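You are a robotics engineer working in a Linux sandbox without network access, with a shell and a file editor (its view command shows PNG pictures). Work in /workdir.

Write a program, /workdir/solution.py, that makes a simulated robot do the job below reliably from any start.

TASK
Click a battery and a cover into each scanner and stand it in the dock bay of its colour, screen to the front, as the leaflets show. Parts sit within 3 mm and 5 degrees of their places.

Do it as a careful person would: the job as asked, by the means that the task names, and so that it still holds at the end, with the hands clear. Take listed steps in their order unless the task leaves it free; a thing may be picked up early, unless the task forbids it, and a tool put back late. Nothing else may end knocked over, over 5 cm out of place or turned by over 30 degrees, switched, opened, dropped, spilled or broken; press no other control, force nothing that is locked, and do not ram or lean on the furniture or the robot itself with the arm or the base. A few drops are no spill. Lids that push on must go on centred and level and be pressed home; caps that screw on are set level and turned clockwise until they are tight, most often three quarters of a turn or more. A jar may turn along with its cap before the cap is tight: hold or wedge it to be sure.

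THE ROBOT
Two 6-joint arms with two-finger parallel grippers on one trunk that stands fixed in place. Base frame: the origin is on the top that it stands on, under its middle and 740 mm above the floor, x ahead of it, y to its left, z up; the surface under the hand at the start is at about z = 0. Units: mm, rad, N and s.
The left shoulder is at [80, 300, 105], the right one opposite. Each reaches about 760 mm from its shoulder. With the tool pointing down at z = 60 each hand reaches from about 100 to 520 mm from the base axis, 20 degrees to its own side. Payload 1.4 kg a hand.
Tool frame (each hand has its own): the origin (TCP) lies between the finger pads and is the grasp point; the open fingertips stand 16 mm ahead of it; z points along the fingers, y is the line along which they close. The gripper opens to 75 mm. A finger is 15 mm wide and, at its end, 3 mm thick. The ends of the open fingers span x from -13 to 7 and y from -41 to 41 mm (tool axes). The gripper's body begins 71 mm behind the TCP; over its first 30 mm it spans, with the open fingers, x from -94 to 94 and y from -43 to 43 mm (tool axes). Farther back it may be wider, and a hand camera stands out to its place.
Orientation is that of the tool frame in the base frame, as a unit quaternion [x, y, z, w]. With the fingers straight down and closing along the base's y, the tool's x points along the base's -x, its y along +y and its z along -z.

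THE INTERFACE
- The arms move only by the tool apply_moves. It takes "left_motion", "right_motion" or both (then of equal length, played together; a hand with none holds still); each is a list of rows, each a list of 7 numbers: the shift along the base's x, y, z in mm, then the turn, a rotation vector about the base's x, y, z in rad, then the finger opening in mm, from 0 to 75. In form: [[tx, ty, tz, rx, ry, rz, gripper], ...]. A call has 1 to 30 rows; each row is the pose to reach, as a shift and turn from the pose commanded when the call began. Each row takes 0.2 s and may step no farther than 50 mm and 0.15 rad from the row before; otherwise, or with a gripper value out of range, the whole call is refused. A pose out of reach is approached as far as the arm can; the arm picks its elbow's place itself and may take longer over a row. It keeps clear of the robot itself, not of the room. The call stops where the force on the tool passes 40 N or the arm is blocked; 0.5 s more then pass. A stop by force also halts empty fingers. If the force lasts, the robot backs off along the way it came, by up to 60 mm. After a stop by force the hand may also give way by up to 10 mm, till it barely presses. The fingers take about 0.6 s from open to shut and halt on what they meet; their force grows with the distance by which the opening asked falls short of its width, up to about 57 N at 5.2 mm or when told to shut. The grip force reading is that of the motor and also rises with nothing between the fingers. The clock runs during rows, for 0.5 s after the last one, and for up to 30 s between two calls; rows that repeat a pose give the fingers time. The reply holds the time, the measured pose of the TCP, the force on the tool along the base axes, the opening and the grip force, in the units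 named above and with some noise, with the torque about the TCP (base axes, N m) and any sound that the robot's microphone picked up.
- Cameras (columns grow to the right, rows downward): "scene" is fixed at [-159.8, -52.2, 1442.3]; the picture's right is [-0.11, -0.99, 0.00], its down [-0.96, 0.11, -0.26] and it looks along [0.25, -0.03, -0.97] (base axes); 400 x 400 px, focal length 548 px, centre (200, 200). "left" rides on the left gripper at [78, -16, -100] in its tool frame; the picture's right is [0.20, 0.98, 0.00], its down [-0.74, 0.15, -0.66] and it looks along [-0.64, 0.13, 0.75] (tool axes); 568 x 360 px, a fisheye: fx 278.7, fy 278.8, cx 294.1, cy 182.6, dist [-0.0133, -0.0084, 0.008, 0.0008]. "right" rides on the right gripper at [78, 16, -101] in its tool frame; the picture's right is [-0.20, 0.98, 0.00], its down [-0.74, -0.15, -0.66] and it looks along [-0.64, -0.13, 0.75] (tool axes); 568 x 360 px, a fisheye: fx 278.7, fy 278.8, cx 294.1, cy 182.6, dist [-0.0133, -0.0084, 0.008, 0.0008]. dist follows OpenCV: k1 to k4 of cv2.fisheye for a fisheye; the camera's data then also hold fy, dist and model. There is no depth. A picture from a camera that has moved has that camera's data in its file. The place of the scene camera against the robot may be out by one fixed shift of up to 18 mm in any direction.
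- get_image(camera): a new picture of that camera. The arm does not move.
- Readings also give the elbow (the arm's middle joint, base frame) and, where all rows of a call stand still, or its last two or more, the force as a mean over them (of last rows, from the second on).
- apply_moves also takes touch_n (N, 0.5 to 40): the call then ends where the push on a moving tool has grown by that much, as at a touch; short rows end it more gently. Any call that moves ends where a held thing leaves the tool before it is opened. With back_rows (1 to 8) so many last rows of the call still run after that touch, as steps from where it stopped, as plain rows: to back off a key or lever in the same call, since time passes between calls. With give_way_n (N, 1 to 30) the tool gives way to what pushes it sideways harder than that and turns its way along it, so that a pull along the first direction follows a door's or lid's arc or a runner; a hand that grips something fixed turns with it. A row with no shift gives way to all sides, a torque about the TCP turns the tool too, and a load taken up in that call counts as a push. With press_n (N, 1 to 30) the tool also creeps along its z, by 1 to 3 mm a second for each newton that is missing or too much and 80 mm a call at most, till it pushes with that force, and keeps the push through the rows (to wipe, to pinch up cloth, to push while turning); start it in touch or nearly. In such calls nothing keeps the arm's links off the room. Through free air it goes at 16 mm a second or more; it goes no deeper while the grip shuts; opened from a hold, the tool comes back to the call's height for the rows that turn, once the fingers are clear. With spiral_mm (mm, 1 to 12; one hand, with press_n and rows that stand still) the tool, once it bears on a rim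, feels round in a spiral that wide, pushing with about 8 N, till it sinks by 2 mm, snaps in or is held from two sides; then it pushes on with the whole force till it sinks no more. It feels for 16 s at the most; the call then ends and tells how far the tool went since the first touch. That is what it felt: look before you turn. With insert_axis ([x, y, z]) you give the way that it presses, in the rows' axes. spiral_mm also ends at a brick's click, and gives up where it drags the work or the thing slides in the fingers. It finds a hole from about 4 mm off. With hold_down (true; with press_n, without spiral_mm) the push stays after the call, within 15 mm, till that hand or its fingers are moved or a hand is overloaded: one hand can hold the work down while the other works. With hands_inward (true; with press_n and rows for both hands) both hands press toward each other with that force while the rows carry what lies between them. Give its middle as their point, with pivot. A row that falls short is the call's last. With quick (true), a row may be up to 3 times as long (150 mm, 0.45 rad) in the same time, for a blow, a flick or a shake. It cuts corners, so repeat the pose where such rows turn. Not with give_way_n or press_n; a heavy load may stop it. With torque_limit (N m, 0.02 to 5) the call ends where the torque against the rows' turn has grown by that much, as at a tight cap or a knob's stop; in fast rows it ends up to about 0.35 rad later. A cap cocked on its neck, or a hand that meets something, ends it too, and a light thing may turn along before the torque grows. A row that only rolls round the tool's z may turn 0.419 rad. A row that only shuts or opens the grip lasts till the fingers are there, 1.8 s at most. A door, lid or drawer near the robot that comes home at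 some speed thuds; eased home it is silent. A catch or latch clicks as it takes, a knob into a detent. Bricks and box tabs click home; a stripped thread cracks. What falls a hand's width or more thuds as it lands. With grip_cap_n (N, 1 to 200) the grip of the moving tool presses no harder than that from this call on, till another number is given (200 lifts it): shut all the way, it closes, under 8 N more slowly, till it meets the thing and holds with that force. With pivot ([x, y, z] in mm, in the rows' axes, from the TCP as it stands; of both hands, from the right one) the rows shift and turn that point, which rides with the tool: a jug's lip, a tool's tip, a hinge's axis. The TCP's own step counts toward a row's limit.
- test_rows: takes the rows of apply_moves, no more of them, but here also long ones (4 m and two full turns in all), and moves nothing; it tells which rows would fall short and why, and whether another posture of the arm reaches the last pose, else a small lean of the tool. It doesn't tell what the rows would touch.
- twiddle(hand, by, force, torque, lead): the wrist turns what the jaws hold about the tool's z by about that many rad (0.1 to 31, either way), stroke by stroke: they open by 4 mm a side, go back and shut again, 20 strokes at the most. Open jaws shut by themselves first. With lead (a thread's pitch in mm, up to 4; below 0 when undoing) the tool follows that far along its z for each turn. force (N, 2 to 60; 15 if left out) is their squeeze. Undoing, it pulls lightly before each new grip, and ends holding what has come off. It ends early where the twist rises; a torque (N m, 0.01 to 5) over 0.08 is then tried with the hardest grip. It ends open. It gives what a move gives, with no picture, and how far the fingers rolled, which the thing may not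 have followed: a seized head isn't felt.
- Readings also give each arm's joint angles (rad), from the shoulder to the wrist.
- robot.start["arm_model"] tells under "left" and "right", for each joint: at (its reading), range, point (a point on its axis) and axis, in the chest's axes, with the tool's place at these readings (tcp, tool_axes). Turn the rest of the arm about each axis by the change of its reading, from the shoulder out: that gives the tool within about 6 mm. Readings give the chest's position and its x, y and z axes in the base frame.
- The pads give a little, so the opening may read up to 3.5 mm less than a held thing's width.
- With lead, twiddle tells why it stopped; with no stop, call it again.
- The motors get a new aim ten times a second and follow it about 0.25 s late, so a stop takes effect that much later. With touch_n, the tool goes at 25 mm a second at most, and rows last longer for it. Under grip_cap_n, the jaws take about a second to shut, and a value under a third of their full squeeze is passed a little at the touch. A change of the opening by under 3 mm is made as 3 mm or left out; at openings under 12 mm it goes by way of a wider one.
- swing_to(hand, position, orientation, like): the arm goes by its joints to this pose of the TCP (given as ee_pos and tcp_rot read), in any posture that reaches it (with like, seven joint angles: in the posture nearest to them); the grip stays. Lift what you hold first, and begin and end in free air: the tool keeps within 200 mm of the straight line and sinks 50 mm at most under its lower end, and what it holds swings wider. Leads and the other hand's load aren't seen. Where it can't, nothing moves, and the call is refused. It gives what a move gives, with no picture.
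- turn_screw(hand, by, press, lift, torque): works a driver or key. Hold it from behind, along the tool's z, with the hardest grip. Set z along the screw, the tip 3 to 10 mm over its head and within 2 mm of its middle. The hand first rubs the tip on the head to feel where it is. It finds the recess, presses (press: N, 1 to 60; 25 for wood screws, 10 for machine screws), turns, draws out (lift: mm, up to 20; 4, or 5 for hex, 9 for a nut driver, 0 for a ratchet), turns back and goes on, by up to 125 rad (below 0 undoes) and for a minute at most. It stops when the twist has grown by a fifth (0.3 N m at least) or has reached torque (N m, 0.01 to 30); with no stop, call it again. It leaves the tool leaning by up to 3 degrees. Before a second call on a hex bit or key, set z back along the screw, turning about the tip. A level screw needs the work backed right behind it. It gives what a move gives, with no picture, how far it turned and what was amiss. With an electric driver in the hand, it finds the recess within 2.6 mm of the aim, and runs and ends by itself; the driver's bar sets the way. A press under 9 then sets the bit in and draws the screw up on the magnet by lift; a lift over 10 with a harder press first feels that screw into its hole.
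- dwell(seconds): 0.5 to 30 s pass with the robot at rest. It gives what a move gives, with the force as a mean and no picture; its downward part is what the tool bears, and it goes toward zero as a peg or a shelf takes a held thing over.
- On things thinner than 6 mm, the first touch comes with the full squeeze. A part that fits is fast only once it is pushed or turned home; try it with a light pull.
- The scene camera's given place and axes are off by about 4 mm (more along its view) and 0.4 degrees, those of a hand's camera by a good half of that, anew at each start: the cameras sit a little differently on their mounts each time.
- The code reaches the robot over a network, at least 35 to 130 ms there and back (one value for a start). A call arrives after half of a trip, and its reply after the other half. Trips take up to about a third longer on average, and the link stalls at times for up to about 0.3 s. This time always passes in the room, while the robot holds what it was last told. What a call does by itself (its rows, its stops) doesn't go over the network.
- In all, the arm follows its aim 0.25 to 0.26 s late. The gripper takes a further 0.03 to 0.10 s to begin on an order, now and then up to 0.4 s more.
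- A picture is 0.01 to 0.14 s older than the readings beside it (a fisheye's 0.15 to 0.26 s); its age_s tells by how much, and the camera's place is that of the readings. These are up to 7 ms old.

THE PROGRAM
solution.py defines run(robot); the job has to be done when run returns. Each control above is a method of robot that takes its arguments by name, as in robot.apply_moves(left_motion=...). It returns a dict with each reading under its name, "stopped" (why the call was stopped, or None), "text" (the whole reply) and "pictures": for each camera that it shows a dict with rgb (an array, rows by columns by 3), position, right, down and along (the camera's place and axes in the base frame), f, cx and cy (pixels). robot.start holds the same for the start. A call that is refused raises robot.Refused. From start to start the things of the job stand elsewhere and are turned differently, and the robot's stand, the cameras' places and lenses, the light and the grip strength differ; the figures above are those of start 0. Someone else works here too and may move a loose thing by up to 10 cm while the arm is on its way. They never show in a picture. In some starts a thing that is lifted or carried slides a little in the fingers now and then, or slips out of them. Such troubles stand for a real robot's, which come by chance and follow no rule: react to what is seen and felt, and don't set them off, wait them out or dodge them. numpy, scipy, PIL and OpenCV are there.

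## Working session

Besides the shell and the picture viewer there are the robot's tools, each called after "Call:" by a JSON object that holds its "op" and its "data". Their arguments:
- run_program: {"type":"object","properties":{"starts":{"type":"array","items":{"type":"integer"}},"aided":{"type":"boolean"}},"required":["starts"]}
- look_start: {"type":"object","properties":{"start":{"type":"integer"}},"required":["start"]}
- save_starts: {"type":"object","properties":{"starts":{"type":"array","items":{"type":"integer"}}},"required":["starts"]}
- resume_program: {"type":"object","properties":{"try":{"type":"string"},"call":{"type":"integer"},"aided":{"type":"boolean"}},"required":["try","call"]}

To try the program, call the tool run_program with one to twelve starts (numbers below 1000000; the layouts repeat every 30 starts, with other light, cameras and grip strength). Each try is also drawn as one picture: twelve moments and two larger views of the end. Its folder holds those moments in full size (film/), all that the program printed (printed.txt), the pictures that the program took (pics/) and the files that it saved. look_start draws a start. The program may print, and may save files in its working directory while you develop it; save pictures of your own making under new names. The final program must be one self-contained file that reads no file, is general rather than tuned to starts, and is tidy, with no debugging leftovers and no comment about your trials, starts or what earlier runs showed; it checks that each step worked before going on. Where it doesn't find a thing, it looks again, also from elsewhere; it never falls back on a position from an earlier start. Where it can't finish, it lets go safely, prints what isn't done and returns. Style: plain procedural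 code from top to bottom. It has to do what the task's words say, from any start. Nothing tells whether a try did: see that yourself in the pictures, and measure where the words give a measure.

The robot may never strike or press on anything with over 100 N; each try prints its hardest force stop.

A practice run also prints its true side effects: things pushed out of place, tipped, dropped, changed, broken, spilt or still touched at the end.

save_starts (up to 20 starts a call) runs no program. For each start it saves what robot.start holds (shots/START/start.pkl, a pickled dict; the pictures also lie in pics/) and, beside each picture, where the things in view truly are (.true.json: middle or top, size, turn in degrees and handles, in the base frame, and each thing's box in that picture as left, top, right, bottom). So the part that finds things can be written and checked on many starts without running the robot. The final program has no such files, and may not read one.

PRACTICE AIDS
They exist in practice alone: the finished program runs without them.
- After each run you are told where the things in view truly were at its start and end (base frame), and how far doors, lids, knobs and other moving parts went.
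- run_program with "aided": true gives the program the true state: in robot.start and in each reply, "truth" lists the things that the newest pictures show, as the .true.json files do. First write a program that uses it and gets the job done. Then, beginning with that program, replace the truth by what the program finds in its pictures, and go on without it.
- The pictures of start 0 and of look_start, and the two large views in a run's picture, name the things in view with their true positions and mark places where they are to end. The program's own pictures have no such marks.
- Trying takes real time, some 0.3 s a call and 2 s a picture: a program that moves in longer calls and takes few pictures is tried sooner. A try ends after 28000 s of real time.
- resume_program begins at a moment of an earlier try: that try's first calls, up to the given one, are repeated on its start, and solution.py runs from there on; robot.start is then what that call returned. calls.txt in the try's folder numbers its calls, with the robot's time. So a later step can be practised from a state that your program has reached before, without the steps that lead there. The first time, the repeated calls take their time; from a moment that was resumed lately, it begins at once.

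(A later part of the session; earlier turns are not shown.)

```bash
cd /workdir; ls; wc -l src/*.py dev_log.py; cat src/10_head.py src/20_arm.py
```

```text
ba.py
ba2.py
base_x.py
cam.py
dev.sh
dev_log.py
dev_survey.py
dev_x.py
dev_x5.py
dev_x6.py
dev_x9.py
ed.py
fba.py
fr.py
fr2.py
kerr.py
kin.py
lg.sh
mont.py
off.py
out.txt
pics
runs
selfc.py
sh.py
shots
sn.py
solution.py
src
start0
tmp
tr.sh
vis.py
x1.py
x2.py
x3.py
x4.py
   108 src/10_head.py
   471 src/20_arm.py
   245 src/30_cam.py
   454 src/40_look.py
   193 src/50_plan.py
   354 src/60_act.py
   132 src/70_job.py
    98 dev_log.py
  2055 total
"""Clicks a battery and a cover into each scanner and stands it in the dock bay of its colour.

The hand cameras find every part by fitting its outline to the picture. The same fits correct the arms' joint
readings. Each scanner is brought to where both hands reach, gets its battery and its cover there, is passed from one
hand to the other so that it is held from the screen side, and is lowered into its bay.

Units are mm, rad and N. A pose is a 4 x 4 matrix. A part's own frame stands in the middle of its underside as it lies
on the table, with x across it, y toward its head and z up.
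"""
from functools import lru_cache
from itertools import product

import cv2
import numpy as np
from scipy.spatial import ConvexHull
from scipy.spatial.transform import Rotation

HANDS = ("left", "right")
SIDE = {"left": 1, "right": -1}
OTHER = {"left": "right", "right": "left"}
COLOURS = ("red", "yellow", "green", "blue")

SIZE = {"scanner": (56, 150, 28), "battery": (36, 56, 18), "cover": (52, 72, 13.5)}
SEAT = {"battery": 10.0, "cover": 18.0}
TIP_HEIGHT = {"scanner": 4.0, "battery": 12.5, "cover": 3.0}
PADS, TIPS, FOOT = (0, 0, 12), (0, 0, 16.5), (0, -74.8, 9)
BAY_PITCH, BAY_TOP, BAY_FLOOR = 87.3, 39.6, 12.0

PAINT = {"table": (170, 160, 135), "red": (150, 50, 48), "yellow": (165, 135, 35), "green": (50, 120, 70),
         "blue": (55, 90, 165), "black": (58, 58, 62), "grey": (165, 165, 168), "shade": (130, 130, 130),
         "print": (105, 105, 108), "orange": (200, 120, 50), "finger": (60, 60, 65), "blind": (60, 60, 65)}
PAINT.update({"lit " + name: np.multiply(PAINT[name], 1.5) for name in COLOURS})

JOINTS = [0, 1, 3, 4, 5, 6]
PLAY = np.array([0.006, 0.014, 0.014, 0.012, 0.011, 0.011])
LASH = np.full(6, 0.002)
STIFFNESS = np.array([80, 80, 80, 10, 10, 10]) * 1000.0
JITTER = 0.002
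MISREAD = np.radians([0.7, 0.7, 0.9, 2.2, 2.2, 3.0])
SLOP = np.radians([0.18, 0.15, 0.2, 0.25, 0.25, 0.2])
SLOTS = 40
PRESS = 26
WEIGHT = 2.3

arms = {}
things = []
world = {}


class Trouble(Exception):
    """A step did not work out."""


# ---------------------------------------------------------------- poses

def turn(vector):
    return Rotation.from_rotvec(vector).as_matrix()


def frame(rotation, place):
    rotation, place = np.asarray(rotation, float), np.asarray(place, float)
    pose = np.zeros(np.broadcast_shapes(rotation.shape[:-2], place.shape[:-1]) + (4, 4))
    pose[..., :3, :3], pose[..., :3, 3], pose[..., 3, 3] = rotation, place, 1
    return pose


def shift(x=0.0, y=0.0, z=0.0):
    return frame(np.eye(3), [x, y, z])


def flat(x, y, yaw):
    return frame(turn([0, 0, yaw]), [x, y, 0])


def yaw_of(pose):
    return np.arctan2(pose[1, 0], pose[0, 0])


def twist(six):
    return frame(turn(six[3:]), six[:3])


def untwist(pose):
    return np.r_[pose[:3, 3], Rotation.from_matrix(pose[:3, :3]).as_rotvec()]


def inverse(pose):
    return np.linalg.inv(pose)


def apply(pose, points):
    return np.asarray(points, float) @ np.swapaxes(pose[..., :3, :3], -1, -2) + pose[..., None, :3, 3]


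def pointing(place, yaw=0.0, tilt=0.0):
    """Tool pose that points down, tilted toward where its camera looks and then turned about the vertical."""
    return frame(turn([0, 0, yaw]) @ turn([0, -tilt, 0]) @ np.diag([-1.0, 1, -1]), place)


def distance(first, second):
    """How far two poses differ, in mm at the ends of a small part."""
    return np.linalg.norm(untwist(inverse(first) @ second) * [1, 1, 1, 30, 30, 30])


def apart(first, second):
    return np.linalg.norm(first[:2, 3] - second[:2, 3])


# ---------------------------------------------------------------- arms

def ask(control, **arguments):
    """Calls the robot, and counts the clicks that it hears."""
    try:
        reply = getattr(world["robot"], control)(**arguments)
    except world["robot"].Refused as refusal:
        raise Trouble("the robot refused: %s" % refusal)
    heard = reply["text"].partition("heard:")[2]
    world["clicks"] += "snap" in heard or "click" in heard
    return reply


def set_up_arm(hand, start):
    model = start["arm_model"][hand]
    chest = frame(np.transpose(start["chest axes"]), start["chest position"])
    axis = np.array(model["axis"])[JOINTS] @ chest[:3, :3].T
    tool = frame(Rotation.from_matrix(np.transpose(model["tool_axes"])).as_matrix(), model["tcp"])
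    arm = arms[hand] = {
        "at": np.array(model["at"])[JOINTS], "range": np.array(model["range"])[JOINTS],
        "point": apply(chest, np.array(model["point"])[JOINTS]), "axis": axis / np.linalg.norm(axis, axis=1)[:, None],
        "tool": chest @ tool, "first": 15 * HANDS.index(hand), "bias": np.zeros(15), "play": np.zeros(6), "lag": np.zeros(6),
        "opening": 75.0, "gap": start[hand + "_finger_gap"], "held": None}
    arm["square"] = arm["at"] * [0, 1, 1, 1, 0, 0] + [0, 0, 0, 0, np.pi / 2, 0]
    arm["q"] = read_joints(hand, read_pose(hand, start))
    arm["stated mount"] = arm["mount"] = inverse(read_pose(hand, start)) @ camera_pose(start["pictures"][hand])
    arm["mount spread"] = np.diag(np.square([2, 2, 2, 0.003, 0.003, 0.003]))
    causes = np.diag(np.r_[MISREAD, SLOP, 2.5, 2.5, 2.5])
    causes[12:, :6] = -jacobian(hand, arm["q"])[:3] * MISREAD
    world["spread"][arm["first"]:, arm["first"]:][:15, :15] = causes @ causes.T
    tools, points, axes = chain(hand, arm["square"])
    arm["plane"] = tools[0], points[0], axes[0]


def read_pose(hand, reply):
    return frame(Rotation.from_quat(reply[hand + "_tcp_rot"]).as_matrix(), reply[hand + "_ee_pos"])


def standing(hand):
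    """How far the whole arm stands from where its readings put it."""
    return shift(*arms[hand]["bias"][12:])


def read_joints(hand, pose):
    return joints_for(hand, standing(hand) @ pose, exact=True)


def chain(hand, q):
    """Tool poses, points on the joints and joint axes for rows of joint angles."""
    arm, q = arms[hand], np.atleast_2d(q)
    pose, points, axes = np.tile(standing(hand), (len(q), 1, 1)), [], []
    for j, (point, axis) in enumerate(zip(arm["point"], arm["axis"])):
        points.append(pose[:, :3, :3] @ point + pose[:, :3, 3])
        axes.append(pose[:, :3, :3] @ axis)
        rotation = turn(np.outer(q[:, j] - arm["at"][j], axis))
        pose = pose @ frame(rotation, point - rotation @ point)
    return pose @ arm["tool"], np.stack(points, 1), np.stack(axes, 1)


def jacobian(hand, q, place=None):
    """How a point that rides on the tool shifts, and how it turns, with each joint."""
    tools, points, axes = chain(hand, q)
    place = tools[0, :3, 3] if place is None else place
    return np.vstack([np.cross(axes[0], place - points[0]).T, axes[0].T])


def joints_for(hand, poses, exact=False):
    """Joint angles, elbow up, for one tool pose or many; nan where the arm is too short."""
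    arm = arms[hand]
    tool, point, axis = arm["plane"] if "plane" in arm else [part[0] for part in chain(hand, arm["square"])]
    wrist = point[4] + axis[4] * ((point[5] - point[4]) @ axis[4])
    motion = inverse(standing(hand)) @ np.reshape(poses, (-1, 4, 4)) @ inverse(tool)
    reach = apply(motion, [wrist])[:, 0] - point[0]
    bearing = np.arctan2(reach[:, 1], reach[:, 0])
    lean = Rotation.from_matrix(tool[:3, :3] @ np.diag([-1.0, 1, -1]))
    rest = Rotation.from_rotvec(np.outer(-bearing, [0, 0, 1])) * Rotation.from_matrix(motion[:, :3, :3])
    pitch, sway, roll = (lean.inv() * rest * lean).as_euler("YXZ").T
    shoulder, elbow, knuckle, wrist = [complex(*(p - point[0])[::2]) for p in (point[1], point[2], point[3], wrist)]
    aim = np.hypot(reach[:, 0], reach[:, 1]) + 1j * reach[:, 2] - (wrist - knuckle) * np.exp(-1j * pitch) - shoulder
    upper, lower = elbow - shoulder, knuckle - elbow
    cosine = (abs(upper) ** 2 + abs(aim) ** 2 - abs(lower) ** 2) / (2 * abs(upper) * abs(aim))
    raised = abs(upper) * np.exp(1j * (np.angle(aim) + np.arccos(np.clip(cosine, -1, 1))))
    first, second = np.angle(upper / raised), np.angle(lower / (aim - raised))
    q = arm["square"] + np.c_[bearing * np.sign(axis[0, 2]), first, second - first, pitch - second,
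                              sway * np.sign(axis[4, 0]), roll * np.sign(axis[5, 2])]
    q[np.abs(cosine) > 1] = np.nan
    if np.ndim(poses) > 2:
        return q
    if exact and not np.isnan(q).any():
        now = chain(hand, q)[0][0]
        miss = np.r_[poses[:3, 3] - now[:3, 3], untwist(poses @ inverse(now))[3:]]
        q += np.linalg.lstsq(jacobian(hand, q), miss, rcond=1e-6)[0]
    return q[0]


def offset(hand):
    """What has to be added to the joint readings to give the true angles."""
    return arms[hand]["bias"][:6] + arms[hand]["bias"][6:12] - arms[hand]["lag"]


def true_joints(hand):
    return arms[hand]["q"] + offset(hand)


def tool_pose(hand):
    return chain(hand, true_joints(hand))[0][0]


def joint_room(hand, q):
    """How far true joint angles stay from the nearest stop."""
    low, high = arms[hand]["range"].T + offset(hand)
    return np.nan_to_num(np.minimum(q - low, high - q).min(-1), nan=-1.0)


# ---------------------------------------------------------------- clearance

def hand_balls(hand, opening):
    """Balls (x, y, z, radius) in the tool frame that fill the hand. The first eight are the fingers' ends."""
    ends = [(5, 1.5, 14, 2), (-5, 1.5, 14, 2), (4, 2.5, 4, 3), (-14, 2, 4, 3)]
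    finger = [(3, 3.5, -9, 4), (-10, 3, -6, 4), (-23, 2, -8, 4), (0, 6, -26, 7), (-36, 3, -26, 7), (-4, 11, -48, 12),
              (-30, 8, -48, 11), (-58, 6, -48, 10), (-88, 11, -62, 13), (-4, 11, -64, 13), (-46, 11, -64, 13)]
    balls = [(x, s * (opening / 2 + y), z, r) for part in (ends, finger) for s in (-1, 1) for x, y, z, r in part]
    balls += [(x, y, -80, 15) for x in (-15, -78) for y in (-32, 0, 32)]
    balls += [(80, -16 * SIDE[hand], -100, 15), (52, -12 * SIDE[hand], -106, 9), (20, -8 * SIDE[hand], -110, 9)]
    return np.array(balls + [(-45, 0, z, 33) for z in (-100, -135, -170, -205)], float)


def arm_balls(hand, q, opening):
    """Centres (rows of q, balls, 3) and radii of the balls that fill the hand and then the forearm."""
    tools, points, _ = chain(hand, q)
    balls = hand_balls(hand, opening)
    links = [points[:, 4]] + [points[:, 2] + (points[:, 3] - points[:, 2]) * t for t in np.linspace(1, 0, 6)]
    centres = np.concatenate([apply(tools, balls[:, :3]), np.stack(links, 1)], 1)
    return centres, np.r_[balls[:, 3], [38] * 7], tools, points


def load_balls(kind):
    """Balls that fill a part, in its own frame."""
    width, length, height = SIZE[kind]
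    r = height / 2 if kind != "scanner" else 9
    balls = [(x, y, r, r) for x in np.linspace(r - width / 2, width / 2 - r, 3)
             for y in np.linspace(r - length / 2, length / 2 - r, int(length / 16) + 1)]
    if kind == "scanner":
        balls += [(x, y, 22, 10) for x in (-17, 17) for y in (-27, 0, 27, 62)]
    return np.array(balls, float)


def boxes(thing):
    """Middles and half sizes of the boxes that fill a thing, in its own frame."""
    if thing["kind"] == "dock":
        return [((0, 0, 6), (200, 35, 6)), ((0, 0, 20), (168, 18, 20))]
    if thing["kind"] == "scanner":
        back = [((0, 0, 16), (26, 36, 16))] if thing.get("battery") else []
        return [((0, 0, 9.5), (28, 75, 9.5)), ((0, 60, 14), (26, 15, 14))] + back
    half = np.divide(SIZE[thing["kind"]], 2)
    return [((0, 0, half[2]), half)]


def blocks(skip=()):
    """Pose of the middle and half size of the boxes that fill all that stands on the table."""
    found = [(shift(*foot_of(hand)), np.array([36, 100, 6])) for hand in HANDS]
    for thing in things:
        if not thing["hand"] and not thing["lost"] and not any(thing is other for other in skip):
            found += [(thing["pose"] @ shift(*middle), np.array(half)) for middle, half in boxes(thing)]
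    return found


def block_distance(points, pose, half):
    out = np.abs(apply(inverse(pose), points)) - half
    return np.linalg.norm(np.maximum(out, 0), axis=-1) + np.minimum(out.max(-1), 0)


def line_distance(points, first, last):
    first, last = np.asarray(first, float)[..., None, :], np.asarray(last, float)[..., None, :]
    along = np.clip(((points - first) * (last - first)).sum(-1) / ((last - first) ** 2).sum(-1), 0, 1)
    return np.linalg.norm(points - first - along[..., None] * (last - first), axis=-1)


def leaflet_distance(points):
    """Distance from the leaflets, which lean back behind the dock."""
    dock = find("dock")
    foot = dock["pose"][0, 3] + 25 if dock else 440
    return np.maximum((foot + 0.36 * points[..., 2] - points[..., 0]) * 0.94, points[..., 2] - 275)


def wall_y():
    """How far left the arms may go: the bench stands against a wall."""
    dock = find("dock")
    return max(dock["pose"][1, 3] + 570, 415) if dock else 415


def trunk_distance(points):
    return np.minimum(line_distance(points, [0, 0, -40], [0, 0, 15]) - 56, line_distance(points, [0, 0, 0], [0, 0, 700]) - 26)


def foot_of(hand):
    """The middle of the plate on which an arm stands."""
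    return arms[hand]["point"][0] * [1, 1, 0]


def own_room(hand, centres, radii, _, points):
    """From arm_balls, the least room between the hand and the arm's base, its upper arm and the trunk."""
    centres, radii = centres[:, :-7], radii[:-7]
    gaps = [line_distance(centres, foot_of(hand), foot_of(hand) + [0, 0, 70]) - 58,
            line_distance(centres, points[:, 1], points[:, 2]) - 33, trunk_distance(centres)]
    return (np.min(gaps, 0) - radii).min(1)


def clearance(hand, q, opening, load=None, skip=(), partner=True):
    """Least room round the arm, and round a load (kind, pose in the tool frame), for rows of true joint angles."""
    centres, radii, tools, points = arm_balls(hand, q, opening)
    room = np.minimum((centres[:, 8:, 2] - radii[8:]).min(1), own_room(hand, centres, radii, tools, points))
    if load:
        balls = load_balls(load[0])
        carried = apply(tools @ load[1], balls[:, :3])
        aside = np.minimum(line_distance(carried, foot_of(hand), foot_of(hand) + [0, 0, 110]) - 45, carried[..., 2])
        room = np.minimum(room, (aside - balls[:, 3]).min(1))
        centres, radii = np.concatenate([centres, carried], 1), np.r_[radii, balls[:, 3]]
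    gaps = [trunk_distance(centres), leaflet_distance(centres), wall_y() - centres[..., 1]]
    gaps += [block_distance(centres, pose, half) for pose, half in blocks(skip)]
    if partner:
        others, sizes, _, joints = arm_balls(OTHER[hand], true_joints(OTHER[hand]), arms[OTHER[hand]]["gap"])
        others, held = others[0], arms[OTHER[hand]]["held"]
        if held:
            balls = load_balls(held["kind"])
            others, sizes = np.vstack([others, apply(held["pose"], balls[:, :3])]), np.r_[sizes, balls[:, 3]]
        gaps.append((np.linalg.norm(centres[:, :, None] - others, axis=-1) - sizes).min(-1))
        gaps.append(line_distance(centres, joints[0, 1], joints[0, 2]) - 45)
    return np.minimum(room, (np.min(gaps, 0) - radii).min(1))


def load_of(hand):
    held = arms[hand]["held"]
    return held and (held["kind"], held["grip"])


# ---------------------------------------------------------------- motion

def fade(hand, keep):
    """Lets go of a share of what is known about how the joints give."""
    rows = arms[hand]["first"] + 6 + np.arange(6)
    arms[hand]["bias"][6:12] *= keep
    world["spread"][rows] *= keep[:, None]
    world["spread"][:, rows] *= keep
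    world["spread"][rows, rows] += (1 - keep ** 2) * SLOP ** 2


def note_joints(hand, q, commanded=0.0, plan=None):
    """Takes in a new reading. Tracks how far each joint's aim leads its motor, and its link lags behind that."""
    arm = arms[hand]
    if np.isnan(q).any():
        return
    moved, run = q - arm["q"], np.zeros(6)
    track = q if plan is None else plan + np.linspace(0, 1, len(plan) + 1)[1:, None] * (q - plan[-1])
    for step in np.diff(np.vstack([arm["q"], track]), axis=0):
        arm["lag"], run = np.clip(arm["lag"] + step, -LASH, LASH), np.clip(run + step / 0.02, -1, 1)
    arm["q"], arm["play"] = q, arm["play"] + commanded - moved
    if plan is not None:
        arm["play"] += run ** 2 * np.clip(np.sign(run) * PLAY - arm["play"], -PLAY, PLAY)
    fade(hand, np.exp(-np.linalg.norm(moved) / 0.4 - np.minimum(np.abs(moved), 0.005) * 20))
    if arm["held"]:
        arm["held"]["pose"] = tool_pose(hand) @ arm["held"]["grip"]


def rows_for(hand, aims):
    """Rows of apply_moves that take the joints' aims through these values."""
    arm = arms[hand]
    tools = chain(hand, np.vstack([arm["q"] + arm["play"], aims]))[0]
    turns = Rotation.from_matrix(tools[:, :3, :3] @ tools[0, :3, :3].T).as_rotvec()
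    for last, spin in zip(turns, turns[1:]):
        if np.linalg.norm(spin - last) > np.pi:
            spin *= 1 - 2 * np.pi / np.linalg.norm(spin)
    return np.c_[tools[:, :3, 3] - tools[0, :3, 3], turns, np.full(len(turns), arm["opening"])][1:].tolist()


def strides(hand, path):
    """How far the tool shifts, and how far it turns, from each row of joint angles to the next."""
    tools = chain(hand, path)[0]
    turned = Rotation.from_matrix(tools[1:, :3, :3] @ np.swapaxes(tools[:-1, :3, :3], 1, 2)).magnitude()
    return np.array([np.linalg.norm(np.diff(tools[:, :3, 3], axis=0), axis=1), turned])


def command(hand, aims, plan=None):
    """One call of apply_moves. plan holds where the motors are expected on the way, if they move freely."""
    arm = arms[hand]
    before = arm["q"] + arm["play"]
    aims = np.vstack([before, aims])
    long = np.flatnonzero(np.maximum(*strides(hand, aims) / [[47], [0.14]]) > 1)
    aims = np.insert(aims, long + 1, (aims[long] + aims[long + 1]) / 2, axis=0)[1:]
    reply = ask("apply_moves", **{hand + "_motion": rows_for(hand, aims)})
    short = "out of reach" in reply["text"]
    note_joints(hand, read_joints(hand, read_pose(hand, reply)), aims[-1] - before, None if reply["stopped"] or short else plan)
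    arm["gap"], arm["force"] = reply[hand + "_finger_gap"], np.array(reply[hand + "_contact_force"])
    if short and np.abs(arm["play"]).max() > 0.04:
        reply["stopped"] = reply["stopped"] or "the pose is out of reach"
    if reply["stopped"]:
        arm["play"] = np.zeros(6)
    if arm["held"] and arm["gap"] < arm["held"]["width"] - 12:
        reply["stopped"] = "the %s slipped out of the fingers" % arm["held"]["kind"]
        lose(arm["held"])
    return reply


def relax(hand):
    """Takes back any push."""
    arm = arms[hand]
    spare = arm["play"] - np.clip(arm["play"], -PLAY, PLAY)
    if (np.abs(spare) > PLAY).any():
        steps = np.linspace(0, 1, int(np.abs(spare).max() / 0.025) + 2)[1:, None]
        fade(hand, np.full(6, 1 - min(1, np.abs(spare).max() / 0.08)))
        command(hand, arm["q"] + arm["play"] - steps * spare)


def follow(hand, path, speed=40.0, rest=2, free=True):
    """Runs along rows of true joint angles, at this many mm a row. Each aim leads its joint by friction and backlash."""
    arm = arms[hand]
    relax(hand)
    path = np.vstack([true_joints(hand), path])
    length = np.r_[0, np.cumsum(np.maximum(*strides(hand, path) / [[speed], [min(0.1, speed / 250)]]) + 1e-6)]
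    steps = np.linspace(0, length[-1], int(np.ceil(length[-1])) + 1)
    path = np.transpose([np.interp(steps, length, column) for column in path.T]) - offset(hand)
    reply, lead, lag, motors, aims = None, arm["play"], arm["lag"], [], []
    for last, q in zip(path, path[1:]):
        share, way = np.clip(np.abs(q - last) / 0.002, 0, 1), np.sign(q - last)
        lead, lag = lead + share * (way * PLAY - lead), lag + share * (way * LASH - lag)
        motors.append(q + lag - arm["lag"])
        aims.append(motors[-1] + lead)
    for some in np.array_split(np.arange(len(aims)), len(aims) // 24 + 1):
        some = np.r_[some, [-1] * rest] if some[-1] == len(aims) - 1 else some
        reply = command(hand, np.array(aims)[some], np.array(motors)[some] if free else None)
        if reply["stopped"]:
            break
    return reply


def straight(hand, first, last, step=12.0):
    """True joint angles along the straight line between two tool poses, without the first."""
    spin = untwist(last @ inverse(first))[3:]
    count = int(max(np.linalg.norm(last[:3, 3] - first[:3, 3]) / step, np.linalg.norm(spin) / 0.1)) + 1
    t = np.linspace(0, 1, count + 1)[1:, None]
    q = joints_for(hand, frame(turn(t * spin) @ first[:3, :3], first[:3, 3] + t * (last[:3, 3] - first[:3, 3])))
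    q[-1] = joints_for(hand, last, exact=True)
    return q


def checked(reply):
    if reply["stopped"]:
        raise Trouble("the move was stopped: " + reply["stopped"])
    return reply


def slide(hand, goal, speed=12.0, free=True):
    """Goes straight to a tool pose nearby."""
    path = straight(hand, tool_pose(hand), goal, step=5.0)
    if joint_room(hand, path).min() < min(0.015, joint_room(hand, true_joints(hand)) - 0.002):
        raise Trouble("a pose is out of reach")
    return follow(hand, path, speed, free=free)


def miss_of(hand, goal, point):
    """How far a point of the tool, and the tool's turn, are from where a pose puts them."""
    here = tool_pose(hand)
    return np.r_[apply(goal, [point])[0] - apply(here, [point])[0], untwist(goal @ inverse(here))[3:]]


def nudge(hand, goal, within, point, matters):
    """Works toward a pose nearby. Joints stick and slip, so it moves only those that are worth their jitter."""
    arm = arms[hand]
    choices = np.array(list(product((0, 1), repeat=6)))[1:]
    loose = np.outer([-0.8, 0.8], PLAY)
    for _ in range(6):
        miss, before = matters * miss_of(hand, goal, point), arm["q"]
        if np.linalg.norm(miss) < within:
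            return
        if np.abs(arm["play"]).max() > 0.06:
            raise Trouble("the %s arm is held up" % hand)
        rates = matters[:, None] * jacobian(hand, true_joints(hand), apply(tool_pose(hand), [point])[0])
        steps = np.linalg.pinv(rates * choices[:, None], 1e-6) @ miss
        best = (np.square(steps @ rates.T - miss).sum(1) + choices @ np.square(JITTER * rates).sum(0)).argmin()
        way = np.sign(steps[best]) * choices[best]
        side = (way > 0).astype(int), np.arange(6)
        loose = np.array([np.minimum(loose[0], arm["play"]), np.maximum(loose[1], arm["play"])])
        leads = np.where(way, steps[best] + loose[side] + way * LASH - arm["lag"], 0.4 * arm["play"] + 0.6 * loose.mean(0))
        checked(command(hand, [before + leads] * 2))
        stuck = (arm["q"] - before) * way < JITTER / 2
        loose[side] = np.where(way, arm["play"] + way * JITTER * stuck, loose[side])


def push(hand, goal, force):
    """Adds a downward force at the fingertips, and steers them toward a tool pose meanwhile."""
    arm, q = arms[hand], true_joints(hand)
    step = -jacobian(hand, q, apply(tool_pose(hand), [TIPS])[0])[2] * force / STIFFNESS
    bending = arm["first"] + 6 + np.arange(6)
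    world["spread"][bending, bending] += np.square(0.2 * step)
    step += 0.7 * (joints_for(hand, shift(z=tool_pose(hand)[2, 3] - goal[2, 3]) @ goal, exact=True) - q)
    return command(hand, arm["q"] + arm["play"] + np.outer([0.25, 0.5, 0.75, 1, 1], np.nan_to_num(step)))


def swing(first, last):
    count = int(np.abs(last - first).max() / 0.035) + 1
    return first + np.linspace(0, 1, count + 1)[1:, None] * (last - first)


def ways(hand, goal):
    """Paths to a tool pose, the plainest first: up, across by the joints, and down."""
    here, q = tool_pose(hand), true_joints(hand)
    middle = np.array([0, 0.1, 1.25, 1.1, np.pi / 2, 0])
    for height in (0, 85, 110, 140, 190)[int(apart(here, goal) > 80):]:
        ends = [shift(z=max(0, height - pose[2, 3])) @ pose for pose in (here, goal)]
        up, down = straight(hand, here, ends[0]), straight(hand, goal, ends[1])[::-1]
        up, down = np.vstack([q, up]), np.vstack([down, joints_for(hand, goal, exact=True)])
        up = up[np.minimum.accumulate(joint_room(hand, up)) > min(0.03, joint_room(hand, q) - 0.001)]
        down = down[np.minimum.accumulate(joint_room(hand, down[::-1]))[::-1] > 0.01]
        if not len(up) or not len(down):
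            continue
        yield np.vstack([up, swing(up[-1], down[0]), down])
        across = straight(hand, chain(hand, up[-1])[0][0], chain(hand, down[0])[0][0])
        if joint_room(hand, across).min() > 0.02 and np.abs(np.diff(np.vstack([up[-1], across]), axis=0)).max() < 0.3:
            yield np.vstack([up, across, down])
        for share in (0.5, 0.0, 1.0) if height > 110 else ():
            between = up[-1] + share * (down[0] - up[-1])
            via = np.r_[between[0], middle[1:5], between[5]]
            yield np.vstack([up, swing(up[-1], via), swing(via, down[0]), down])


def plan_way(hand, goal, skip=()):
    """The first path that keeps clear of everything and that the robot accepts, or None.

    A path may begin and end with little room, but should soon gain more.
    """
    tight = []
    for path in ways(hand, goal):
        room = clearance(hand, path, max(arms[hand]["gap"], arms[hand]["opening"]), load_of(hand), skip)
        places = chain(hand, path)[0][:, :3, 3]
        if places[:, 2].min() < min(places[0, 2], places[-1, 2], 60) - 3:
            continue
        need = np.min([room[end] - 1.5 + 0.1 * np.linalg.norm(places - places[end], axis=1) for end in (0, -1)], 0)
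        if (room >= np.minimum(need, 14)).all():
            if accepted(hand, path):
                return path
        elif (room >= np.minimum(need, 6)).all():
            tight.append((np.minimum(room - np.minimum(need, 14), 0).sum(), path))
    return next((path for _, path in sorted(tight, key=lambda way: -way[0])[:4] if accepted(hand, path)), None)


def accepted(hand, path):
    aims = path[np.linspace(0, len(path) - 1, min(len(path), 24)).round().astype(int)] - offset(hand)
    reply = ask("test_rows", **{hand + "_motion": rows_for(hand, aims)})
    return not any("fall short" in key for key in reply)


def run_along(hand, path):
    if path is None:
        raise Trouble("no clear way for the %s hand" % hand)
    checked(follow(hand, path, 26.0 if arms[hand]["held"] else 38.0))


def set_fingers(hand, opening):
    arm = arms[hand]
    arm["opening"] = float(opening)
    return command(hand, [arm["q"] + arm["play"]] * 4)


def all_of(kind, colour=None):
    return [thing for thing in things if (thing["kind"], thing["colour"]) == (kind, colour)]


def find(kind, colour=None):
    return next(iter(all_of(kind, colour)), None)
```

```bash
cd /workdir; cat src/30_cam.py
```

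```text
# ---------------------------------------------------------------- shapes

def solid(points, stuff, radius=0.0):
    """A convex piece of one colour whose edges are rounded by a radius."""
    points = np.array(points, float)
    hull = ConvexHull(points)
    normals = hull.equations[:, :3]
    edges = np.array([(corners[k - 1], corners[k - 2], face, other)
                      for face, (corners, near) in enumerate(zip(hull.simplices, hull.neighbors))
                      for k, other in enumerate(near) if other > face and normals[face] @ normals[other] < 0.9999])
    planes = np.unique(normals.round(5) + 0.0, axis=0)
    if radius:
        bevels = normals[edges[:, 2]] + normals[edges[:, 3]]
        planes = np.vstack([planes, bevels / np.linalg.norm(bevels, axis=1)[:, None]])
    return {"ends": points[edges[:, :2]], "faces": normals[edges[:, 2:]], "planes": planes,
            "levels": (points @ planes.T).max(0) + radius, "stuff": stuff, "radius": radius}


def prism(corners, low, high, stuff):
    return solid([(x, y, z) for z in (low, high) for x, y in corners], stuff)


def box(xs, ys, zs, stuff, radius=0.0):
    inset = np.array([radius, -radius])
    return solid([(x, y, z) for x in xs + inset for y in ys + inset for z in zs + inset], stuff, radius)


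@lru_cache(None)
def shape(kind, colour=None, battery=None, cover=None):
    if kind == "scanner":
        back = [box((-22.6, 22.6), (-32.6, 32.6), (18, 18.9), "black")]
        if cover:
            back = [box((-26.05, 26.05), (-36, 36), (18, 31.5), "black" if cover == "home" else "blind")]
        elif battery:
            back.append(box((-17, 17), (-27, 27), (20, 27 if battery == "home" else 32), "blind"))
        return [box((-27.85, 27.85), (-74.8, 74.8), (0, 18), colour, 2.9), *back,
                box((-25, 25), (45.9, 74.6), (12, 28), colour, 4.5), box((-25, 25), (-46, 72), (-0.1, 0), "black"),
                box((-10.05, 10.05), (-7.6, 0.85), (-0.2, -0.1), "orange"), box((-20.1, 20.1), (-43.7, -11), (-0.2, -0.1), "grey"),
                box((-22, 22), (-46, -44), (-0.2, -0.1), "blind")]
    if kind == "battery":
        corners = [(-17.6, -27.7), (17.6, -27.7), (17.6, 15.6), (5.3, 27.7), (-17.6, 27.7)]
        return [prism(corners, 17.7, 17.9, "grey"), prism(corners, 0, 17.7, "shade"),
                prism([(-7.65, 6.14), (4.65, 6.14), (-1.5, 13.16)], 17.9, 18, "black"),
                box((-11.1, 7.8), (-21.7, -16), (17.9, 18), "print")]
    if kind == "cover":
        return [box((-26.05, 26.05), (-36, 36), (0, 13.3), "black")]
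    pieces = [box((-179.9, 179.9), (-34.2, 34.2), (0, 10.6), "black")]
    for name in COLOURS:
        across = (bay_x(name) - 36.4, bay_x(name) + 36.4)
        pieces += [box(across, (-17.2, 17.2), (10.6, BAY_TOP), name), box(across, (-17.2, -13), (BAY_TOP, BAY_TOP + 0.04), "lit " + name)]
    return pieces


def shape_of(thing):
    return shape(thing["kind"], thing["colour"], thing.get("battery"), thing.get("cover"))


def bay_x(colour):
    return (COLOURS.index(colour) - 1.5) * BAY_PITCH


def bay_pose(colour):
    """A scanner's pose when it stands in its bay, head up and screen to the front."""
    upright = frame([[-1, 0, 0], [0, 0, 1], [0, 1, 0]], [bay_x(colour), 0, BAY_FLOOR])
    return find("dock")["pose"] @ upright @ shift(*np.negative(FOOT))


@lru_cache(64)
def hand_shape(gap, stuff):
    """The fingers as the camera sees them, for a fit ("finger") or with all that hides the view ("blind")."""
    tip = [(x, y, 17.05) for x in (6.1, -7.2) for y in (0, 2)]
    knee = [(6.1, 0, -11.1), (6.1, 7, -11.1), (-28.5, 0, -11.1), (-28.5, 2, -11.1)]
    root = [(6.1, 24, -52), (6.1, 0, -52), (-48.8, 0, -40), (-48.8, 2, -40)]
    pieces, body = [tip + knee, knee + root], []
    if stuff == "blind":
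        pieces.append(root + [(x, y, z) for x, z in ((6.1, -64), (-100, -56)) for y in (0, 24)])
        body = [box((-94, 8), (-66, 66), (-230, -62), stuff), box((8, 60), (-30, 30), (-125, -95), stuff)]
    return [solid([(x, s * (y + gap / 2 + 0.57), z) for x, y, z in piece], stuff)
            for s in (-1, 1) for piece in pieces] + body


def entry(piece, eye, directions):
    """How far rays run till they enter a convex piece."""
    gap = piece["levels"] + (1.5 if piece["stuff"] == "blind" else 0) - piece["planes"] @ eye
    rate = directions @ piece["planes"].T
    run = gap / np.where(np.abs(rate) < 1e-9, 1e-9, rate)
    enters, leaves = np.where(rate < 0, run, -np.inf).max(1), np.where(rate >= 0, run, np.inf).min(1)
    return np.where((enters < leaves) & (leaves > 0), enters, np.inf)


# ---------------------------------------------------------------- cameras

def camera_pose(picture):
    axes = np.transpose([picture["right"], picture["down"], picture["along"]])
    return frame(Rotation.from_matrix(axes).as_matrix(), picture["position"])


def eye_pose(hand):
    return tool_pose(hand) @ arms[hand]["mount"]


def project(lens, points):
    """Pixels of points in the camera's frame."""
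    aside = np.hypot(points[..., 0], points[..., 1]) + 1e-9
    angle = np.arctan2(aside, points[..., 2])
    scale = angle * np.polyval(np.r_[lens["dist"][::-1], 1], angle ** 2) / aside
    return np.stack([lens["cx"] + lens["f"] * scale * points[..., 0], lens["cy"] + lens["fy"] * scale * points[..., 1]], -1)


def in_picture(lens, points, border=4):
    pixels = project(lens, points)
    inside = (pixels > border) & (pixels < np.array(lens["rgb"].shape[1::-1]) - 1 - border)
    return inside.all(-1) & (points[..., 2] > 0.55 * np.linalg.norm(points, axis=-1))


def tones(rgb):
    """Brightness, redness and blueness, all logarithmic."""
    level = np.log(np.asarray(rgb, np.float32) + np.float32(12))
    return np.stack([level.mean(-1), 2 * (level[..., 0] - level[..., 1]), 2 * (level[..., 2] - level[..., 1])], -1)


def sample(image, pixels):
    return cv2.remap(image, pixels.astype(np.float32), None, cv2.INTER_LINEAR, borderMode=cv2.BORDER_REPLICATE)


def take_picture(hand):
    picture = ask("get_image", camera=hand)["pictures"][hand]
    note_joints(hand, read_joints(hand, camera_pose(picture) @ inverse(arms[hand]["stated mount"])))
    world["looks"] += 1
    soft = cv2.GaussianBlur(picture["rgb"].astype(np.float32), (0, 0), 0.6)
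    return dict(picture, hand=hand, soft=soft, tones=tones(soft))


# ---------------------------------------------------------------- fitting outlines

def outline(picture, pieces, pose, others):
    """Points on the visible outline of a shape at a pose in the camera's frame, with the step in tone across each.

    others holds the poses and shapes of what may stand in front of it or behind it.
    """
    eye, rows = inverse(pose)[:3, 3], []
    for number, piece in enumerate(pieces):
        facing = np.einsum("efi,ei->ef", piece["faces"], piece["ends"][:, 0] - eye)
        for edge in np.flatnonzero((facing[:, 0] * facing[:, 1] < 0) & (piece["stuff"] not in ("blind", "shade"))):
            first, last = piece["ends"][edge]
            length = np.linalg.norm(last - first)
            count = int(length / 2.5)
            along = (0.8 + (np.arange(count) + 0.5) / max(count, 1) * (length - 1.6)) / length
            out = np.cross(last - first, first - eye)
            out *= np.sign(out @ piece["faces"][edge].sum(0)) / np.linalg.norm(out)
            rows.append(np.c_[first + along[:, None] * (last - first) + piece["radius"] * out,
                              np.tile(np.r_[out, number], (count, 1))])
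    rows = np.vstack(rows)
    points, out, owner = rows[:, :3], rows[:, 3:6] @ pose[:3, :3].T, rows[:, 6].astype(int)
    seen = apply(pose, points)
    depth = np.linalg.norm(seen, axis=1)
    rays, pixels = seen / depth[:, None], project(picture, seen)
    tangent = project(picture, seen + 0.2 * np.cross(out, rays)) - pixels
    normal = tangent[:, ::-1] * [1, -1] / np.linalg.norm(tangent, axis=1)[:, None]
    normal *= np.sign(((project(picture, seen + 0.2 * out) - pixels) * normal).sum(1))[:, None]
    hits, stuff = [], []
    for place, parts in [(pose, pieces)] + others:
        hits += [entry(piece, inverse(place)[:3, 3], rays @ place[:3, :3]) for piece in parts]
        stuff += [piece["stuff"] for piece in parts]
    hits, stuff = np.transpose(hits + [depth + 1e4]), np.array(stuff + ["table"])
    hits[np.arange(len(hits)), owner] = np.inf
    behind, own = hits.argmin(1), hits[:, :len(pieces)]
    exposed = (own.min(1) > depth - 0.7) & ((behind >= len(pieces)) | (stuff[behind] != stuff[owner]))
    tone = tones([PAINT[name] for name in stuff])
    step = tone[behind] - tone[owner]
    good = exposed & in_picture(picture, seen) & (hits.min(1) > depth - 0.7) & (stuff[behind] != "blind")
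    good &= np.linalg.norm(step, axis=1) > 0.1
    return {"points": points[good], "pixels": pixels[good], "normal": normal[good], "step": step[good],
            "owner": owner[good], "share": good.sum() / exposed.sum()}


def match(picture, edges, reach):
    """For each point of an outline, how far out the picture's edge lies, and how clear it is (0 to 1)."""
    offsets = np.arange(-reach - 3, reach + 3.01, 0.5)
    normal = edges["normal"][:, None]
    across = edges["pixels"][:, None] + offsets[:, None] * normal
    tone, colour = [np.mean([sample(picture[layer], across + aside * normal[..., ::-1] * [1, -1])
                             for aside in (-1.2, 0, 1.2)], 0) for layer in ("tones", "soft")]
    size = np.linalg.norm(edges["step"], axis=1)[:, None]
    profile = np.einsum("nsc,nc->ns", tone, edges["step"] / size)
    rise, offsets = profile[:, 8:-4] - profile[:, 4:-8], offsets[6:-6]
    best = (np.minimum(rise, 0.5 * size + 0.1 * rise) * np.exp(-0.5 * (offsets / reach) ** 2)).argmax(1)
    index = np.arange(len(best))
    near = colour[index[:, None], best[:, None] + np.arange(13)]
    profile = np.einsum("nsc,nc->ns", near, near[:, 9:11].mean(1) - near[:, 2:4].mean(1))
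    slope = np.maximum(profile[:, 3:-1] - profile[:, 1:-3], 0)
    slope = np.maximum(slope - 0.4 * slope.max(1)[:, None], 0) + 1e-9
    clear = np.clip(rise[index, best] / (0.04 + 0.12 * size[:, 0]) - 0.5, 0, 1)
    return offsets[best] + slope @ np.arange(-2, 2.1, 0.5) / slope.sum(1), clear


def fit(picture, pieces, expected, spread, others, guess=None, reaches=(10, 6, 3, 2)):
    """Fits a shape's pose in the camera's frame, given where it is expected and the covariance of that."""
    pose, prior = expected if guess is None else guess, np.linalg.inv(spread)
    for reach in reaches:
        edges = outline(picture, pieces, pose, others)
        if len(edges["points"]) < 10:
            return {"pose": pose, "quality": 0.0, "share": 0.0, "information": np.zeros((6, 6))}
        points, normal = edges["points"], edges["normal"]
        offsets, clear = match(picture, edges, reach)
        goal = edges["pixels"] + offsets[:, None] * normal
        for scale in (0.8, 0.4, 0.25, 0.2):
            seen = apply(pose, points)
            pixels = project(picture, seen)
            rates = ((project(picture, seen + 0.01 * pose[:3, :3].T[:, None]) - pixels) * normal).sum(-1).T / 0.01
            rates = np.c_[rates, np.cross(points, rates)]
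            miss = ((goal - pixels) * normal).sum(1)
            weight = clear / (1 + (miss / (scale * reach)) ** 2) ** 2 / (0.5 * reach) ** 2
            information = rates.T @ (rates * weight[:, None])
            pull = rates.T @ (weight * miss) + prior @ untwist(inverse(pose) @ expected)
            pose = pose @ twist(np.linalg.solve(information + prior, pull))
    votes = np.minimum(1, 20 / np.bincount(edges["owner"])[edges["owner"]]) * np.linalg.norm(edges["step"], axis=1).clip(0, 0.7)
    close = np.abs(miss) < np.maximum(1, 0.65 * picture["f"] / np.linalg.norm(seen, axis=1))
    return {"pose": pose, "quality": np.average(clear * close, weights=votes), "share": edges["share"], "information": information}


def surroundings(picture, thing=None, own_hand=True, without=None):
    """Poses in the camera's frame, and shapes, of the hands and of the things near one thing."""
    hand = picture["hand"]
    to_eye = inverse(eye_pose(hand))
    found = [(to_eye @ tool_pose(name), hand_shape(round(arms[name]["gap"], 1), "blind")[:7 if name == hand else 8])
             for name in HANDS if name != hand or own_hand]
    for other in things:
        span = 330 if thing is None or "dock" in (thing["kind"], other["kind"]) else 200
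        near = other["hand"] or apart(other["pose"], thing["pose"] if thing else tool_pose(hand)) < span
        if near and other is not thing and other is not without:
            found.append((to_eye @ other["pose"], shape_of(other)))
    return found


def fit_mount(picture):
    """Learns from the fingers' outline how the camera sits on the hand."""
    arm = arms[picture["hand"]]
    found = fit(picture, hand_shape(round(arm["gap"], 1), "finger"), inverse(arm["mount"]), arm["mount spread"],
                surroundings(picture, own_hand=False))
    if found["quality"] > 0.6:
        arm["mount"] = inverse(found["pose"])
        arm["mount spread"] = np.linalg.inv(np.linalg.inv(arm["mount spread"]) + 0.3 * found["information"])
```

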